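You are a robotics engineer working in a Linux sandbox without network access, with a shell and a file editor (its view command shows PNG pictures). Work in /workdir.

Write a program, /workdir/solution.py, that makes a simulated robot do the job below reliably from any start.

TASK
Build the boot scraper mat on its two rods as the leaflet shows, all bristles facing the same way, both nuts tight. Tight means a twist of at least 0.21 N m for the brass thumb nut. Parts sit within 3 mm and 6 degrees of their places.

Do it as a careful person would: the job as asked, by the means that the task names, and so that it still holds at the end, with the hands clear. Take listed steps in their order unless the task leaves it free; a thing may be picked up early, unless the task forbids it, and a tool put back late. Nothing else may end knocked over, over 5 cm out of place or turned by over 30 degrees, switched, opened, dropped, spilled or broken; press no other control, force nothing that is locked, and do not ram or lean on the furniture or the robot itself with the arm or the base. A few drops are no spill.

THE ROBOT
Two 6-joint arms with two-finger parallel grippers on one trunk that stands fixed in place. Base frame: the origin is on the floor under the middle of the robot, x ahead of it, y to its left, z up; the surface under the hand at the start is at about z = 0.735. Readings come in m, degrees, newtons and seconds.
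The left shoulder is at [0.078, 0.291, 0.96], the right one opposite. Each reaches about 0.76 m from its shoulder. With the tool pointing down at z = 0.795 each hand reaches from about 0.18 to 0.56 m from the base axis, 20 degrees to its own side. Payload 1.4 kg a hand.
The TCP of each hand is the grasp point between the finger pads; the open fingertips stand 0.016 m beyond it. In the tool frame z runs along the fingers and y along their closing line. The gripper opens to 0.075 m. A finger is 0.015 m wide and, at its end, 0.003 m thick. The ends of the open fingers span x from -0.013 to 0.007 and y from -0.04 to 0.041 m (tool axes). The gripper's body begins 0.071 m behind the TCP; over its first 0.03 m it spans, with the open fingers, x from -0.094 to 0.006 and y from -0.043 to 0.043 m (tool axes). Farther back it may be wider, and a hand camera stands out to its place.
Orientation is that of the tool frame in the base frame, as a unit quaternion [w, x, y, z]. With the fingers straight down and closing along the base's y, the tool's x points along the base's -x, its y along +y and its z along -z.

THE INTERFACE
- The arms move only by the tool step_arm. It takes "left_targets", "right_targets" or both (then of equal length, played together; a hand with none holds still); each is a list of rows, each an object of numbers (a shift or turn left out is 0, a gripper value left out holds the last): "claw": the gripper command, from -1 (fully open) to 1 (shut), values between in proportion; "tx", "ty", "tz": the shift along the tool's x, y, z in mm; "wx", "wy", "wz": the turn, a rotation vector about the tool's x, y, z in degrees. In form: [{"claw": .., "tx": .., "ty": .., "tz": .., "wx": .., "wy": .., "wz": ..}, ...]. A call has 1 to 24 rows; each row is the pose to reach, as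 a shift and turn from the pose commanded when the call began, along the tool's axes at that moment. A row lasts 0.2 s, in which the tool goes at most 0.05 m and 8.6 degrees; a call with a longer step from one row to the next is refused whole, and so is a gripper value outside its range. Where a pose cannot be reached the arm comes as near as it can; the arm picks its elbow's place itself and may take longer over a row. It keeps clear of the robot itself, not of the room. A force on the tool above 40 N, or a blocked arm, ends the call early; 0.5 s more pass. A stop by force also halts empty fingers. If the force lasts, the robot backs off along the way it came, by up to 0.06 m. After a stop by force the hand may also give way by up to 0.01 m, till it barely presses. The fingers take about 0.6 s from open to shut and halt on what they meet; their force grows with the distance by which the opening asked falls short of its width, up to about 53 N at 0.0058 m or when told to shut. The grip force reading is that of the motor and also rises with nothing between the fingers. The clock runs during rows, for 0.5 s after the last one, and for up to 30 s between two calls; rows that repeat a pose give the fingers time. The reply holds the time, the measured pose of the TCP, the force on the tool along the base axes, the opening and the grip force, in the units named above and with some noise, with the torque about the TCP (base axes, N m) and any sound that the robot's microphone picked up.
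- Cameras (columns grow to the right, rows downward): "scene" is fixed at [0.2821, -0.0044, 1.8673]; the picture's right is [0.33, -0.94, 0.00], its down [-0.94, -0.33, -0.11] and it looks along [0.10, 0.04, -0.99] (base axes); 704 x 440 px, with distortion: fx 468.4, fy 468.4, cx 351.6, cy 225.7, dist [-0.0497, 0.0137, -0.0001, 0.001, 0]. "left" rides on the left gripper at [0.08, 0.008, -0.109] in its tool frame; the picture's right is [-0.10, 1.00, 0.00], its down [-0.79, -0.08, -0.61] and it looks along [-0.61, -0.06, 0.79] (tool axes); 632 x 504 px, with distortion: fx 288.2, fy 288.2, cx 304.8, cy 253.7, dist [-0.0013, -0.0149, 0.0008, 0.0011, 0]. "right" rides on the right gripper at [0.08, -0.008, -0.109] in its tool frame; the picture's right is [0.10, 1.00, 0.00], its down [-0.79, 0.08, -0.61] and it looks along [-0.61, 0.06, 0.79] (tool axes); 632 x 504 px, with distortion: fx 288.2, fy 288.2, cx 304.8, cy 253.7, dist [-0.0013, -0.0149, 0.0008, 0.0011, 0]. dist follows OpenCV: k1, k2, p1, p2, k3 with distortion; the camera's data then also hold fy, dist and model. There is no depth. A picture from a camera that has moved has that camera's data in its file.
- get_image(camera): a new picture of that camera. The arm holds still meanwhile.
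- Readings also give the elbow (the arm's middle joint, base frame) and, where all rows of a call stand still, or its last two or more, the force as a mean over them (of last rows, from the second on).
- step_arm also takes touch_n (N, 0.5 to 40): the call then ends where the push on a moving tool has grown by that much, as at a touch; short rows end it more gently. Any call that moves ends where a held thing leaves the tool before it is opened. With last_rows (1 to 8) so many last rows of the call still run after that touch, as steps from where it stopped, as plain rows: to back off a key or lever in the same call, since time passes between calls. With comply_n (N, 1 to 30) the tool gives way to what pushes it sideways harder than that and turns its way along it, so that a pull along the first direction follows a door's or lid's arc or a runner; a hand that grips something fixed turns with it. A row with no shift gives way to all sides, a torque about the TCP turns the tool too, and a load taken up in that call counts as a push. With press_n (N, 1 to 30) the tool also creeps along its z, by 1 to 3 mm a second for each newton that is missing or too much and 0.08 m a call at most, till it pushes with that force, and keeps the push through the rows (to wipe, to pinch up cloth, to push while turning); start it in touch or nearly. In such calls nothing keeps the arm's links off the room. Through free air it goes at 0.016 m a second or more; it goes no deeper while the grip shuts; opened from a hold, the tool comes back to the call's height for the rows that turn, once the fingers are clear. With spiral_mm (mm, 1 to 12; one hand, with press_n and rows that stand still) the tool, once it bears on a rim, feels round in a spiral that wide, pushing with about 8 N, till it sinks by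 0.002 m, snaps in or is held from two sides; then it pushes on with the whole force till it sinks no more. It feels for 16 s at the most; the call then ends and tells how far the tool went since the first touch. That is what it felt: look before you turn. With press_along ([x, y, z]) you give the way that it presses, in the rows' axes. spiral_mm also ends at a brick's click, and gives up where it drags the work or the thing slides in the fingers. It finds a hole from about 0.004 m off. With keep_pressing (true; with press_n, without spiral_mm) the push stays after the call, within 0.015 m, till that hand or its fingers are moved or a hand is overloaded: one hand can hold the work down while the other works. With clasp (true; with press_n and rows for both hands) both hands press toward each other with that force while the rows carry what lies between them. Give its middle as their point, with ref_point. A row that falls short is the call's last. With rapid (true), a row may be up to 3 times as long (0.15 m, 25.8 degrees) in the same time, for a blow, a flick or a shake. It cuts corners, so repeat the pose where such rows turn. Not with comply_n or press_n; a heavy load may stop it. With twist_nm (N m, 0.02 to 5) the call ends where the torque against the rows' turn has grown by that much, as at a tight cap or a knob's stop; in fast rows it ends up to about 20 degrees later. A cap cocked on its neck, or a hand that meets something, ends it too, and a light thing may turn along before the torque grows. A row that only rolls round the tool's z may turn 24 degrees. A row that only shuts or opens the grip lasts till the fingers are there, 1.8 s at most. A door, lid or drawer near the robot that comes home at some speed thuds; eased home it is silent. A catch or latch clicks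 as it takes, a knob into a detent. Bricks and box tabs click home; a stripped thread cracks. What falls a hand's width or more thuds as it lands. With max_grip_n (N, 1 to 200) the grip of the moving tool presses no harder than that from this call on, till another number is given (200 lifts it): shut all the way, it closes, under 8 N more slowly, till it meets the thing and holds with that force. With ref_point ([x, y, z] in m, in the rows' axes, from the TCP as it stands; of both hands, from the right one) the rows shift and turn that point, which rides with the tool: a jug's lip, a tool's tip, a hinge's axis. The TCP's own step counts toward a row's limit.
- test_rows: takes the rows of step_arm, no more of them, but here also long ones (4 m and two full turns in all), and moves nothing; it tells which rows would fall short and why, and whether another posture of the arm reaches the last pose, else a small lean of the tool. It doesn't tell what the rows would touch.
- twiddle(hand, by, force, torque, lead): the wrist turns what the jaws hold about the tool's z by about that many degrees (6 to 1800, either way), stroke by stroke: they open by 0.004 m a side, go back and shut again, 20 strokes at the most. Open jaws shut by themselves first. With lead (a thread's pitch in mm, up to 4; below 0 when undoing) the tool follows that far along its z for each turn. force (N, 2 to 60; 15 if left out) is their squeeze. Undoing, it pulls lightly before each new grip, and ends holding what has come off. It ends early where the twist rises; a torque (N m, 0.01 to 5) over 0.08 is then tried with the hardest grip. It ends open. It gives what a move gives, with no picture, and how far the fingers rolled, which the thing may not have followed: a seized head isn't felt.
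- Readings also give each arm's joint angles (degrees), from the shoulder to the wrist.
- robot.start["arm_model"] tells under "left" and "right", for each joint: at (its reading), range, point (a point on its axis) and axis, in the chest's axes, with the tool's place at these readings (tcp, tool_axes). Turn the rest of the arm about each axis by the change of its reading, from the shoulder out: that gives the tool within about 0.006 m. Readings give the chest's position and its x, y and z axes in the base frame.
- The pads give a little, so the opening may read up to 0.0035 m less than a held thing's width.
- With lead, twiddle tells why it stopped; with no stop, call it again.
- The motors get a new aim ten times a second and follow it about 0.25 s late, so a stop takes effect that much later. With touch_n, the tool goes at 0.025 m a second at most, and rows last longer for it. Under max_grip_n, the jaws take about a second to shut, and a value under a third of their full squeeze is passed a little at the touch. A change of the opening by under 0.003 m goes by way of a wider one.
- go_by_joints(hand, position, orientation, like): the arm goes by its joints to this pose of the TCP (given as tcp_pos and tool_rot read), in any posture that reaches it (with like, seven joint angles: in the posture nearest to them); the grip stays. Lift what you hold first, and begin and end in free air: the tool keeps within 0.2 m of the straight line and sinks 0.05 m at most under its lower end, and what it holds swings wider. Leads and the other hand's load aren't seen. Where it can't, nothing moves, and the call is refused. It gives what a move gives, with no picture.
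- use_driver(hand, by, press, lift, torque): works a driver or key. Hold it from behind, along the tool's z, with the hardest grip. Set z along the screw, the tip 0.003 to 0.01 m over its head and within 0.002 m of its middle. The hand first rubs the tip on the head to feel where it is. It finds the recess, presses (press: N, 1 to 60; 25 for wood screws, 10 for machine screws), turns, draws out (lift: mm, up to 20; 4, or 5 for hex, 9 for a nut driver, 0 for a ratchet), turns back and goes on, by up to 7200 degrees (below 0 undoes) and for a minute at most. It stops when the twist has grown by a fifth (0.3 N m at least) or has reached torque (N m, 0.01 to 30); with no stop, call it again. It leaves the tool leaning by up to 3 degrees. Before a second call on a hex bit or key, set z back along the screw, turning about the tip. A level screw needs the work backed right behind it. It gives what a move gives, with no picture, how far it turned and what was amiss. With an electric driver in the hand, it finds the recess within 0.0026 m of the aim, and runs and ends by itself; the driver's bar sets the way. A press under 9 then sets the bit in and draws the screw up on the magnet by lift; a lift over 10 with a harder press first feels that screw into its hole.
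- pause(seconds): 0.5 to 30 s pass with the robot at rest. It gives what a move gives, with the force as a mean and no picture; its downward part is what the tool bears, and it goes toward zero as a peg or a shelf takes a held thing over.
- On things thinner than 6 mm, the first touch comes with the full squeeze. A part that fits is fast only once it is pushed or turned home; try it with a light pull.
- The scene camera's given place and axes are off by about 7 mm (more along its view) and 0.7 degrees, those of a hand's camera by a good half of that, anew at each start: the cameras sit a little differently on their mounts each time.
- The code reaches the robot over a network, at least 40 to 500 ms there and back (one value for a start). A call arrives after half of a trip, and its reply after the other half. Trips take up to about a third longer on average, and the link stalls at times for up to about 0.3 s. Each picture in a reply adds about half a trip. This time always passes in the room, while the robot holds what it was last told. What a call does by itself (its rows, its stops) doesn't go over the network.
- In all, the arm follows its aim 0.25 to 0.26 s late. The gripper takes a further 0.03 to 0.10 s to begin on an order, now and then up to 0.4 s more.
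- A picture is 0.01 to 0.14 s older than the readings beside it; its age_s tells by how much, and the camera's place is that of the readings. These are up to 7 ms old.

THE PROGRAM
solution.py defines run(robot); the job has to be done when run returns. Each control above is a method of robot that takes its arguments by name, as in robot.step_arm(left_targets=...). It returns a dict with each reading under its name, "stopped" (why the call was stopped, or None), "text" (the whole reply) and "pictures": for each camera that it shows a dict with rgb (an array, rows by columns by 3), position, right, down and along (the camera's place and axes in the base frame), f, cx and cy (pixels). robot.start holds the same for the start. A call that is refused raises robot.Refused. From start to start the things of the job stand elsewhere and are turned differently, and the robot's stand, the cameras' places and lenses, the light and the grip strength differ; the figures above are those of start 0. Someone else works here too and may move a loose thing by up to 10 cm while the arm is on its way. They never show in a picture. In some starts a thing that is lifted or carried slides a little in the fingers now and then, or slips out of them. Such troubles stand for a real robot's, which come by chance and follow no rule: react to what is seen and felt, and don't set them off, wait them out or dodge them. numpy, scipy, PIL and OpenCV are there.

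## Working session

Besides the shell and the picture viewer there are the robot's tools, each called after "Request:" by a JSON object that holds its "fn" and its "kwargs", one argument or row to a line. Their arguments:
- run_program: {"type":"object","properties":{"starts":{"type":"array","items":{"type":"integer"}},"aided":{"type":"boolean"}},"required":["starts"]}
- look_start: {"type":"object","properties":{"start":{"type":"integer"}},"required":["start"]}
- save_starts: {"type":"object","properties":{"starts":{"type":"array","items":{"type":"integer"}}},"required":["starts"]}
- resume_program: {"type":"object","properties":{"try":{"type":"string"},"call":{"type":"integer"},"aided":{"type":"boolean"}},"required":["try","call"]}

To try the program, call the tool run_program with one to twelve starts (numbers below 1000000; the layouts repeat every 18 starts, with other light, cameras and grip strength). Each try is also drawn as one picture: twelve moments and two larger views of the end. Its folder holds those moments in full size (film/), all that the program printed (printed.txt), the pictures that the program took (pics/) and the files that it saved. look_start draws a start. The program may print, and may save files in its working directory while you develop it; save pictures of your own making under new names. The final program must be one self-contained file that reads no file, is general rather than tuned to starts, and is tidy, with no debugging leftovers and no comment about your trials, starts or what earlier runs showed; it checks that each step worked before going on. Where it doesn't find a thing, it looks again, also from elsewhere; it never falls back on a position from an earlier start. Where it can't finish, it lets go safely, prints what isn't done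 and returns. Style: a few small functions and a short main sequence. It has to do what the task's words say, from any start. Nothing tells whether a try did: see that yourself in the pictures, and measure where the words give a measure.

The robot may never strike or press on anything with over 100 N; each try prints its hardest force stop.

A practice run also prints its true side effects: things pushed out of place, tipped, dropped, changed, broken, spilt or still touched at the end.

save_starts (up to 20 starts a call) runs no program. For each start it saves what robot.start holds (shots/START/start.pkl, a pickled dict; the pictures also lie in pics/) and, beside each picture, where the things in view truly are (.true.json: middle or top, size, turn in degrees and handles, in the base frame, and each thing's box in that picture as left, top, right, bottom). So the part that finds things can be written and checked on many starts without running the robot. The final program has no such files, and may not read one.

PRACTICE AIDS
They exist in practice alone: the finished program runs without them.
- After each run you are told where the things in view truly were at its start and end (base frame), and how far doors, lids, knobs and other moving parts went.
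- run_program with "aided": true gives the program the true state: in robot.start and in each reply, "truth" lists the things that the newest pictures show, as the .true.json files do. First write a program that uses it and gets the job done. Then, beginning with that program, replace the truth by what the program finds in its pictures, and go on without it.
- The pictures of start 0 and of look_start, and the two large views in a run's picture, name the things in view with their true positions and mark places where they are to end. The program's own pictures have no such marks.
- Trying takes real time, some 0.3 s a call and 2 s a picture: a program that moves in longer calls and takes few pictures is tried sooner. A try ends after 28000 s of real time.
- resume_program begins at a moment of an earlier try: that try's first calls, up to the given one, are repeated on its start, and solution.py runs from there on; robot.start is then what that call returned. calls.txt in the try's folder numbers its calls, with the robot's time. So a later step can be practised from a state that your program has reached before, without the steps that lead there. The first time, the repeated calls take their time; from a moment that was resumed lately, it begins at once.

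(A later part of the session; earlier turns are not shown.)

View /workdir/tmp/a.png

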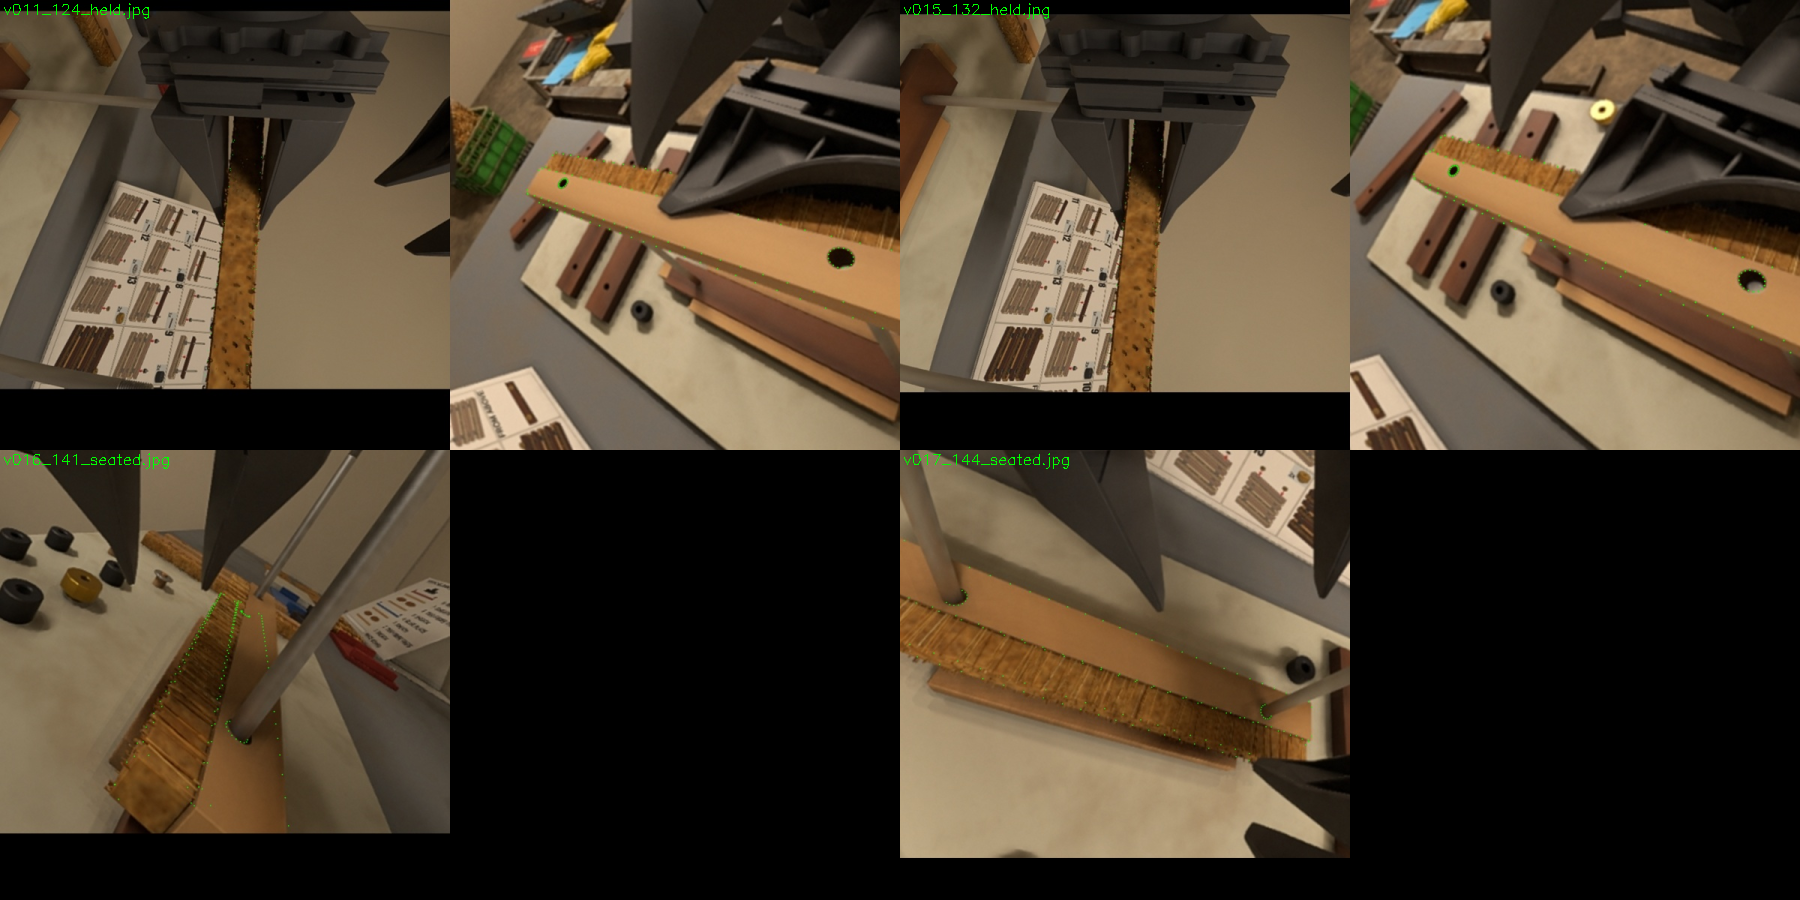

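```bash
cd /workdir && awk '/^\[(8[4-9]|9[0-9]) /' runs/021_start70/debug.txt | cut -c1-200; echo; awk '/^\[(44[5-9]|45[0-9]|46[0-9]|47[0-5]) /' runs/021_start57/debug.txt | cut -c1-200
```

```text
[84 193s c42]    send l 24  err [-0.2  1.5  2.8] F [-1.0, 3.0, -0.3] M [-0.04, 0.02, -0.02] w 0.0421 
[85 194s c42]    send l 5  err [-0.   1.1  4.4] F [-0.2, 0.5, 0.0] M [-0.01, 0.03, 0.0] w 0.0421 
[86 196s c42]    send l 6  err [ 0.9 -0.1  7. ] F [-0.1, 0.9, 0.4] M [0.02, -0.01, -0.01] w 0.0421 
[86 196s c42]    settle [0.8 1.5 1.7] [-0.03 -0.64  0.88 -0.33  0.11  0.07]
[87 196s c42] lying spacer 0.72 0.82 0.74 [66.4] [-1.8 -4.2  1.4 -0.  -0.3  0. ]
[87 196s c42]    show v008_87_lying.jpg
[88 198s c42]    send l 4  err [0.4 2.6 3.8] F [-0.9, 2.3, 0.9] M [0.01, 0.06, -0.03] w 0.0421 
[88 198s c42]    settle [1.2 0.6 3.3] [ 0.08 -0.44  0.16 -0.22 -0.06  0.32]
[89 199s c42]    send l 1  err [1.7 0.3 5.2] F [-1.0, -0.3, 0.0] M [-0.04, 0.0, -0.02] w 0.0421 
[89 199s c42]    settle [0.8 0.7 3.4] [ 0.02 -0.15 -0.51  0.61  0.04 -0.13]
[90 200s c42]    send l 1  err [ 2.8 -1.6  6.7] F [1.0, 0.1, 0.1] M [0.0, -0.01, 0.0] w 0.0421 
[90 200s c42]    settle [0.4 0.2 0.3] [ 0.1  -0.13  0.31 -0.39 -0.22  0.21]
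[90 200s c42] at grasp [ 0.6  0.1  1.2  0.2  0.1 -0. ] dz -1.3
[91 201s c42]    send l 1 {'max_grip_n': 200} err [ 2.8 -1.2  6.2] F [-0.4, -0.7, 2.9] M [-0.01, 0.0, 0.0] w 0.0226 
[91 201s c42] closed spacer 0.0226 56.1
[92 203s c42]    send l 8  err [ -0.5   3.2 -12.7] F [0.0, 0.4, -0.2] M [-0.01, -0.01, 0.01] w 0.0226 
[93 207s c42]    send l 18  err [-0.6  0.6 -4.8] F [-0.5, -1.1, 0.2] M [0.05, 0.03, 0.0] w 0.0227 
[94 209s c42]    send l 7  err [ 1.5 -1.5  5.9] F [-0.2, -0.3, 0.9] M [0.03, -0.01, -0.03] w 0.0227 
[94 209s c42]    settle [1.7 0.3 1.3] [-0.19 -0.43  0.49 -0.25  0.13 -0.05]
[95 211s c42]    send l 6  err [-2.2  0.8 12.1] F [-1.9, 4.1, 6.1] M [0.1, 0.0, 0.03] w 0.0216 
[95 211s c42] put down [-175.6  -71.     0.    -0.    -0.   -94.8] [ 0.5 -0.6  8.2 -0.2 -0.6 -0.2]
[96 212s c42]    send l 1 {'max_grip_n': 200} err [-2.6  0.   5.5] F [0.1, -0.7, 0.2] M [0.0, 0.01, 0.0] w 0.0416 stopped in row 1 (left hand): the force on the tool passed its limit at 40 N (the read
[97 215s c42]    send l 9  err [ -2.2   3.7 -10.2] F [-1.8, 0.6, -1.5] M [-0.04, -0.03, 0.02] w 0.0416  stops so far: 1, the hardest at 40 N
[98 215s c42]    send l 1  err [-1.7  3.2 -9.6] F [-0.8, 0.1, -0.5] M [-0.03, 0.0, -0.04] w 0.0416  stops so far: 1, the hardest at 40 N
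[98 215s c42] CHECKPOINT 98 before bristle bar [0.    0.018]
[98 215s c42] pick left bristle bar 7.7 [-35.1 213.6  -0.1  -0.3   0.4  90. ] tool z [ 0.26 -0.01 -0.97] 0.064
[99 217s c42]    send l 1  err [-1.6  3.1 -9.3] F [-0.1, 0.4, 0.1] M [0.0, 0.01, -0.01] w 0.0637  stops so far: 1, the hardest at 40 N

[445 828s c163]    send l 17  err [-4.8  2.4  2.2] F [-3.8, 0.1, -0.4] M [-0.01, 0.0, -0.03] w 0.0636 
[446 830s c163]    send l 6  err [-0.9  1.9  4.8] F [2.4, 0.2, 0.2] M [0.03, 0.02, 0.0] w 0.0636 
[446 830s c163]    settle [3.  0.2 0.9] [-0.03 -0.51  1.15 -0.31  0.04  0.18]
[447 831s c163]    send l 1  err [-2.   0.6  1.5] F [-2.9, -0.6, -0.1] M [0.0, -0.01, -0.02] w 0.0636 
[447 831s c163]    settle [1.9 0.6 0.2] [ 0.02 -0.19  0.29  0.24  0.04  0.12]
[448 831s c163] lying bristle bar 0.81 0.89 0.85 [50.6] [ 1.  -0.9 -0.3  0.1  0.1 -0.3]
[448 831s c163]    show v061_448_lying.jpg
[449 833s c163]    send l 6  err [0.8 1.3 5.6] F [0.7, 0.0, 0.6] M [0.03, 0.02, -0.01] w 0.0636 
[449 833s c163]    settle [1.3 0.4 0. ] [-0.12 -0.17  0.31  0.02  0.17  0.05]
[449 833s c163] at grasp [ 1.5 -0.4  0.6 -0.2  0.2  0.2] dz -1.0
[450 834s c163]    send l 1 {'max_grip_n': 200} err [0.7 0.8 5.2] F [-0.2, -0.3, 1.3] M [-0.08, 0.04, 0.02] w 0.045 
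[450 834s c163] closed bristle bar 0.045 57.6
[451 837s c163]    send l 9  err [ -4.9   0.6 -16.2] F [-0.7, -0.1, -1.6] M [0.0, -0.1, 0.01] w 0.045 
[451 837s c163] meeting left [  -5.    75.3   18.9 -119.1  119.7   15.4] 0 [-8.   4.6 11.  79.3 50.5 50.5] 40 [-249.9   52.6   79.8    3.1   10.1  118.3]
[452 841s c163]    send r 16  err [ 1.3 -0.2  0.2] F [0.1, -0.6, 0.5] M [0.03, 0.0, -0.03] w 0.0396 
[453 846s c164]    send l 24  err [-2.6  1.3 -5.8] F [1.3, -0.4, -1.6] M [-0.07, 0.07, -0.02] w 0.045 
[454 848s c164]    send l 5  err [-2.9  2.5 -6.9] F [1.3, -0.4, -0.9] M [-0.09, 0.07, 0.04] w 0.045 
[455 849s c164]    send r 1  err [1.3 0.1 0. ] F [0.4, 0.1, 0.4] M [0.01, -0.01, -0.02] w 0.0545 
[456 854s c164]    send r 23  err [4.4 0.2 2.1] F [0.5, 0.1, 1.0] M [-0.01, 0.0, -0.05] w 0.0545 
[456 854s c164]    settle [0.5 0.  0.1] [ 0.01  0.26  0.25 -1.25 -0.18  1.  ]
[457 854s c164] fix left 0.0 0.0 [0.] [0. 0. 0. 0. 0. 0.] sd [1.2 1.8 1.6 0.2 0.2 0.2]
[457 854s c164]    show v062_457_fix.jpg
[457 854s c164] rods 0.0 [0.] [0. 0. 0. 0. 0. 0.]
[458 854s c164] fix right 0.78 0.66 [82.] [-0.1  1.1  0.3  0.  -0.   0.1] sd [0.6 0.5 0.3 0.1 0.1 0.1]
[458 854s c164] rods 0.0 [0.] [0. 0. 0. 0. 0. 0.]
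[458 854s c164] held bristle bar 0.24 [0.89 0.63] 0.67 [65. 45.] [ 0.6  1.4 -3.9  2.4 -2.  -0.2] sd [1.4 1.7 0.5 0.1 0.7 0.3] tilt [10.6  4.7]
[458 854s c165]    show v063_458_held.jpg
[459 858s c165]    send r 10  err [-0.1 -5.4  2.4] F [0.8, -0.2, 0.5] M [-0.05, -0.03, 0.02] w 0.0545  right hand out of reach, approached as far as the arm can: row 10 (row 10: the arm would meet the
[459 858s c165] at side [-1.   1.3 -3.6  0.  -0.1 -0.3]
[460 859s c165]    send r 1 {'max_grip_n': 200} err [-0.  -0.   0.1] F [0.3, 0.0, 0.7] M [0.02, 0.02, 0.04] w 0.0545 
[461 861s c165]    send r 7  err [ 0.7  3.2 -5.3] F [0.4, -0.3, -0.3] M [-0.02, -0.03, -0.03] w 0.0545 
[461 861s c165] FAILED the other hand did not get hold of the bristle bar
[462 864s c165]    send r 10  err [-1.4  3.7 -6.3] F [-0.5, 0.0, -1.3] M [0.0, -0.05, -0.03] w 0.0545 
[462 864s c165] meeting left [  -5.1   74.8   20.  -121.3  122.    15.2] 0 [-8.   4.6 11.  79.3 50.5 50.5] 40 [-255.4   30.   100.7  -34.1   37.5  132.6]
[463 864s c165] anchor right [ 0.04 -0.08  0.16 -0.09 -0.15 -0.08] None
[464 869s c165]    send r 21  err [ 0.7 -0.2 -3. ] F [0.9, -0.5, 0.4] M [-0.03, 0.03, -0.01] w 0.0545 
[465 872s c165]    send l 10  err [ -5.4   4.2 -11.1] F [0.8, -1.2, -1.4] M [-0.05, 0.08, 0.0] w 0.045 
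[466 873s c165]    send r 1  err [ 0.9 -0.1 -2.8] F [0.3, -0.6, -0.2] M [0.0, 0.0, 0.01] w 0.0545 
[467 877s c165]    send r 17  err [-0.2 -2.8  1.8] F [-0.6, -1.0, 1.0] M [0.0, -0.04, -0.02] w 0.0545 
[467 877s c165]    settle [1.3 0.2 1.3] [-0.08 -0.3   0.02 -0.21 -0.05 -0.12]
[468 877s c165] fix left 0.73 0.2 [9.] [-0.3 -1.4  0.6 -0.1 -0.  -0.1] sd [0.6 0.9 0.9 0.1 0.1 0.1]
[468 877s c165] rods 0.0 [0.] [0. 0. 0. 0. 0. 0.]
[469 877s c165] fix right 0.85 0.69 [50.] [-0.3  2.5  1.1  0.4 -0.   0.1] sd [0.5 0.6 0.3 0.1 0.1 0.1]
[469 877s c165] rods 0.0 [0.] [0. 0. 0. 0. 0. 0.]
[469 877s c165] held bristle bar 0.24 [0.93 0.65] 0.71 [63. 46.] [-0.1 -1.4  0.4  0.4  0.4  0.3] sd [0.7 0.8 0.5 0.1 0.6 0.2] tilt [-12.3  32.5]
[469 877s c166]    show v064_469_held.jpg
[470 880s c166]    send r 10  err [2.3 0.7 6.8] F [0.2, 0.1, 0.6] M [-0.01, -0.02, 0.01] w 0.0545 
[470 880s c166] at side [ 0.5  1.5 -1.1 -0.1 -0.1 -0.2]
[471 882s c166]    send r 1 {'max_grip_n': 200} err [2.4 0.6 6.8] F [0.6, 0.2, 0.8] M [0.06, -0.02, -0.01] w 0.0217 
[471 882s c166] closed bristle bar 0.0217 57.2
[472 883s c166]    send l 1 {'max_grip_n': 200} err [-3.8  2.1 -6.4] F [0.3, -0.5, -0.9] M [-0.01, 0.04, -0.04] w 0.0712 
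[473 885s c166]    send l 7  err [-1.3 -2.5 -0.8] F [1.0, -0.2, -0.3] M [0.03, -0.03, 0.01] w 0.0712 
[474 891s c166]    send r 24  err [ -2.1  -3.4 -15.7] F [-1.2, -2.2, -0.4] M [0.02, -0.01, 0.03] w 0.0217 
[475 893s c166]    send r 9  err [-0.8  3.3 -4.9] F [0.2, 0.2, -0.9] M [-0.02, 0.04, -0.01] w 0.0217 
[475 893s c166]    settle [ 1.2  0.5 14.3] [0.03 0.15 0.38 2.23 0.05 0.33]
```

```bash
cd /workdir && awk '/^\[(47[6-9]|4[89][0-9]|5[0-9][0-9]|6[0-6][0-9]) /' runs/021_start57/debug.txt | grep -v "settle\|show\|fix \|rods \|send" | cut -c1-190
```

```text
[479 896s c169] watch left 120 127 2.47 [-0.19  0.11  0.15] [-22.  29. -37.  56.  -7. -44.]
[483 907s c172] held bristle bar 0.64 [0.56 0.88] 0.78 [27. 97.] [-1.8  1.2  2.4 -0.3  0.4  1.4] sd [0.6 0.3 0.5 0.1 0.5 0.2] tilt [0.6 0.8]
[483 907s c172] offset 3.6 [-1.4  0.5 18.2 -0.8  0.6  1.3]
[493 916s c172] held bristle bar 0.68 [0.76 0.9 ] 0.85 [ 28. 100.] [-0.  -0.9 -0.2 -0.1 -0.2 -0.1] sd [0.4 0.3 0.3 0.1 0.5 0.2] tilt [-0.3  0.2]
[493 916s c172] offset 1.6 [ 1.  -1.2  0.3 -0.2 -0.3 -0. ]
[496 918s c173] held bristle bar 0.68 [0.73 0.86] 0.82 [28. 99.] [ 0.9 -1.7 -0.3 -0.   0.  -0.2] sd [0.4 0.3 0.3 0.1 0.5 0.2] tilt [-0.1  0.3]
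[496 918s c173] offset 1.5 [ 0.7 -1.2 -0.5 -0.3 -0.1 -0.1]
[506 926s c174] held bristle bar 0.68 [0.74 0.87] 0.83 [27. 99.] [ 0.1 -0.5 -0.2  0.2 -0.1 -0.1] sd [0.4 0.3 0.3 0.1 0.5 0.2] tilt [0.2 0. ]
[506 926s c174] offset 0.3 [-0.1 -0.1 -1.8 -0.   0.2  0.1]
[508 930s c174] entered [-0.4  0.8 -7.4  0.2 -0.1  0.2]
[511 932s c175] held bristle bar 0.65 [0.7  0.89] 0.83 [28. 99.] [-0.3  1.4  0.2  0.  -0.1  0.1] sd [0.4 0.3 0.3 0.1 0.5 0.2] tilt [-1.9 -2.1]
[511 932s c175] dipped [ 0.6  0.3 -2.6  2.1 -1.9 -0.3]
[514 935s c176] held bristle bar 0.69 [0.64 0.81] 0.7 [26. 99.] [-1.   0.8 -1.   0.1  0.4  0.2] sd [0.5 0.3 0.3 0.1 0.5 0.2] tilt [0.9 0.3]
[514 935s c176] offset 2.0 [-1.3  0.1 -3.9 -0.3  0.9  0.4]
[523 942s c177] held bristle bar 0.68 [0.62 0.86] 0.79 [27. 99.] [ 0.3 -0.5  0.1 -0.2 -0.2 -0. ] sd [0.4 0.3 0.3 0.1 0.5 0.2] tilt [-0.1  0. ]
[523 942s c177] offset 0.2 [ 0.1 -0.  -0.2 -0.  -0.1 -0. ]
[525 946s c177] entered [ 0.6  1.4 -7.1  0.  -0.2  0.3]
[528 948s c178] held bristle bar 0.65 [0.64 0.86] 0.78 [ 27. 100.] [ 0.4 -0.4  0.7  0.1 -0.1 -0.2] sd [0.4 0.3 0.3 0.1 0.5 0.2] tilt [-2.8 -2.5]
[528 948s c178] dipped [ 0.7  0.3 -3.2  2.5 -2.8 -0.3]
[532 951s c179] held bristle bar 0.7 [0.78 0.88] 0.84 [26. 98.] [-0.   0.  -1.5 -0.1  0.3  0.2] sd [0.4 0.3 0.3 0.1 0.5 0.2] tilt [0.7 0.5]
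[532 951s c179] offset 0.2 [-0.1 -0.1 -5.1 -0.5  0.7  0. ]
[542 959s c180] held bristle bar 0.67 [0.67 0.85] 0.81 [26. 98.] [ 0.3 -0.5  0.4  0.1 -0.3  0. ] sd [0.4 0.3 0.3 0.1 0.5 0.2] tilt [-0.1 -0.1]
[542 959s c180] offset 0.5 [ 0.1 -0.3  0.5  0.1 -0.1 -0.2]
[545 965s c180] entered [-0.9  0.3 -8.5  0.8 -0.8 -0.1]
[548 966s c181] held bristle bar 0.65 [0.62 0.89] 0.81 [26. 99.] [-0.2  0.4  0.1 -0.1 -0.4 -0.4] sd [0.4 0.3 0.3 0.1 0.5 0.2] tilt [-2.3 -1.6]
[548 966s c181] dipped [ 1.4  0.8 -2.4  1.6 -2.3 -0.4]
[551 969s c182] held bristle bar 0.67 [0.67 0.85] 0.8 [26. 99.] [-0.8  0.8 -0.4  0.   0.5  0.4] sd [0.4 0.3 0.3 0.1 0.5 0.2] tilt [0.5 0. ]
[551 969s c182] offset 1.5 [-0.   1.3 -3.  -0.   0.5  0.4]
[554 971s c183] held bristle bar 0.67 [0.64 0.91] 0.82 [26. 99.] [ 0.2  0.3  0.2 -0.1 -0.2 -0.1] sd [0.4 0.3 0.3 0.1 0.5 0.2] tilt [-0.4 -0.1]
[554 971s c183] offset 0.2 [ 0.1  0.2  1.3  0.1 -0.4 -0. ]
[556 975s c183] entered [ 0.1  0.2 -7.  -0.1 -0.3 -0.5]
[559 977s c184] held bristle bar 0.65 [0.61 0.88] 0.8 [26. 99.] [ 0.3 -0.8  0.4  0.  -0.3 -0.2] sd [0.4 0.3 0.3 0.1 0.5 0.2] tilt [-2.3 -1.9]
[559 977s c184] dipped [-0.5 -0.6 -2.4  1.9 -2.3 -0.2]
[560 979s c184] FAILED the bristle bar does not go onto its rod
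[566 984s c187] watch left 120 158 2.13 [-0.21  0.04  0.27] [-27.  27. -50.  62.  -7. -74.]
[569 989s c188] held bristle bar 0.73 [0.55 0.92] 0.77 [26. 93.] [ 1.4 -1.4 -0.6 -0.1  0.6  0. ] sd [0.4 0.3 0.3 0.1 0.6 0.2] tilt [0.9 0.3]
[569 989s c188] offset 1.4 [ 1.   0.2 14.2 -0.3  0.9  0.2]
[573 993s c188] held bristle bar 0.71 [0.53 0.9 ] 0.74 [27. 93.] [-0.2 -0.7  0.6  0.3 -0.1  0.2] sd [0.4 0.3 0.3 0.1 0.6 0.1] tilt [-0.1 -0.1]
[573 993s c188] offset 1.2 [-0.2 -1.  -0.1  0.1 -0.1  0.3]
[578 996s c189] held bristle bar 0.71 [0.65 0.91] 0.8 [27. 93.] [ 0.7 -0.1 -0.2  0.  -0.2  0. ] sd [0.3 0.3 0.3 0.1 0.6 0.1] tilt [-0.2  0.1]
[578 996s c189] offset 0.9 [ 0.8 -0.1  0.4 -0.1 -0.2 -0.1]
[580 1000s c189] entered [ 0.3  0.6 -8.   1.  -0.6 -0.1]
[583 1002s c190] held bristle bar 0.69 [0.72 0.92] 0.83 [27. 91.] [-0.5  0.3  0.6  0.1 -0.4 -0.2] sd [0.4 0.4 0.3 0.1 0.6 0.1] tilt [-3.  -2.7]
[583 1002s c190] dipped [ 0.5  0.2 -3.1  2.7 -3.  -0.3]
[586 1005s c191] held bristle bar 0.72 [0.67 0.91] 0.81 [26. 92.] [-1.   1.  -1.  -0.5  0.4  0.2] sd [0.4 0.3 0.3 0.1 0.6 0.2] tilt [0.3 0.1]
[586 1005s c191] offset 0.7 [ 0.4  0.2 -5.5 -0.1  0.3 -0.2]
[596 1012s c192] held bristle bar 0.71 [0.66 0.92] 0.81 [26. 93.] [ 0.7 -1.2  0.1  0.1 -0.1 -0.1] sd [0.3 0.3 0.3 0.1 0.6 0.2] tilt [ 0.2 -0.1]
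[596 1012s c192] offset 0.7 [ 0.   0.6 -1.1  0.1  0.2  0.2]
[598 1016s c192] entered [ 0.   0.9 -7.9  0.4 -0.   0.3]
[601 1018s c193] held bristle bar 0.69 [0.68 0.91] 0.8 [27. 92.] [-0.2 -0.   0.9  0.1 -0.3  0. ] sd [0.4 0.4 0.4 0.1 0.6 0.1] tilt [-2.4 -2.1]
[601 1018s c193] dipped [-0.4  0.7 -2.6  2.1 -2.4  0. ]
[604 1021s c194] held bristle bar 0.7 [0.59 0.92] 0.77 [27. 93.] [-0.7  1.5 -0.6  0.1  0.2  0.4] sd [0.4 0.3 0.3 0.1 0.6 0.2] tilt [-0.1 -0.6]
[604 1021s c194] offset 1.4 [-0.2  1.1 -2.5  0.6 -0.1  0.4]
[614 1029s c195] held bristle bar 0.7 [0.69 0.92] 0.82 [26. 93.] [ 0.5 -1.6 -0.2 -0.1 -0.  -0.1] sd [0.4 0.3 0.3 0.1 0.6 0.2] tilt [0.4 0.4]
[614 1029s c195] offset 0.4 [-0.2  0.  -1.7 -0.4  0.4  0.1]
[616 1033s c195] entered [-0.1  0.3 -6.7  0.2 -0.5  0.3]
[619 1035s c196] held bristle bar 0.69 [0.73 0.93] 0.84 [27. 92.] [ 0.1  0.2  0.6 -0.2  0.  -0.3] sd [0.4 0.4 0.3 0.1 0.6 0.1] tilt [-2.2 -1.7]
[619 1035s c196] dipped [-0.2 -0.2 -1.8  1.8 -2.2 -0.4]
[622 1037s c197] held bristle bar 0.72 [0.66 0.89] 0.79 [26. 92.] [-1.   1.7 -1.2  0.   0.3  0.1] sd [0.4 0.3 0.3 0.1 0.6 0.2] tilt [-0.4 -0.4]
[622 1037s c197] offset 1.3 [-0.   1.2  0.5  0.4 -0.4  0.3]
[625 1040s c198] held bristle bar 0.72 [0.71 0.89] 0.82 [26. 92.] [-0.   0.6 -0.1  0.2 -0.4  0.4] sd [0.4 0.3 0.4 0.1 0.6 0.2] tilt [-0.4 -0.1]
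[625 1040s c198] offset 0.6 [-0.   0.4  1.3  0.1 -0.4  0.3]
[628 1045s c198] entered [ 0.2  0.3 -7.8  0.4 -0.6  0.1]
[631 1047s c199] held bristle bar 0.67 [0.69 0.92] 0.81 [28. 92.] [-0.3 -1.   1.  -0.   0.2 -0.4] sd [0.4 0.4 0.4 0.1 0.7 0.1] tilt [-2.  -1.9]
[631 1047s c199] dipped [-0.  -0.6 -2.   1.9 -2.  -0.3]
[632 1049s c199] FAILED the bristle bar does not go onto its rod
[638 1060s c200] put down [-53.7 251.7  11.6 -30.5  31.7  83.9] [-2.8 -0.2  9.7 -0.2 -1.   0.6]
[640 1063s c200] pick left bristle bar 5.7 [-53.4 255.7   0.    0.    0.   88.6] tool z [ 0.26 -0.01 -0.97] 0.064
[647 1079s c201] lying bristle bar 0.84 0.86 0.82 [62.6] [-7.7  5.3 -1.   0.2 -0.6 -1.5]
[649 1082s c201] at grasp [ 0.9  1.7 -0.1 -0.   0.2 -0.2] dz -0.1
[650 1083s c201] closed bristle bar 0.045 56.8
[651 1086s c201] meeting left [ -5.  -56.7  21.  119.2 119.5 -15.7] 0 [ -9.    1.   11.  -66.8  72.9 -72.9] 40 [-136.7  177.8  107.9   -9.8    8.2   69.5]
[657 1098s c203] held bristle bar 0.53 [0.82 0.84] 0.77 [56. 43.] [1.  1.6 1.6 0.2 0.8 0.9] sd [0.5 0.8 0.4 0.2 0.7 0.1] tilt [ 2.5 11.8]
[658 1102s c203] at side [ 2.  -3.   1.   0.3  0.5 -0. ]
[659 1103s c203] closed bristle bar 0.0214 56.8
[665 1114s c206] watch left 120 178 2.61 [-0.18  0.17  0.16] [-13.  36. -49.  70. -20. -38.]
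[668 1121s c207] held bristle bar 0.64 [0.67 0.91] 0.84 [23. 92.] [ 0.4  1.8  1.5 -0.6 -1.4  0.5] sd [0.6 0.4 0.3 0.1 0.6 0.2] tilt [-0.9  1.3]
[668 1121s c207] offset 2.3 [ 0.6  1.7 16.6 -1.3 -0.9  0.6]
```

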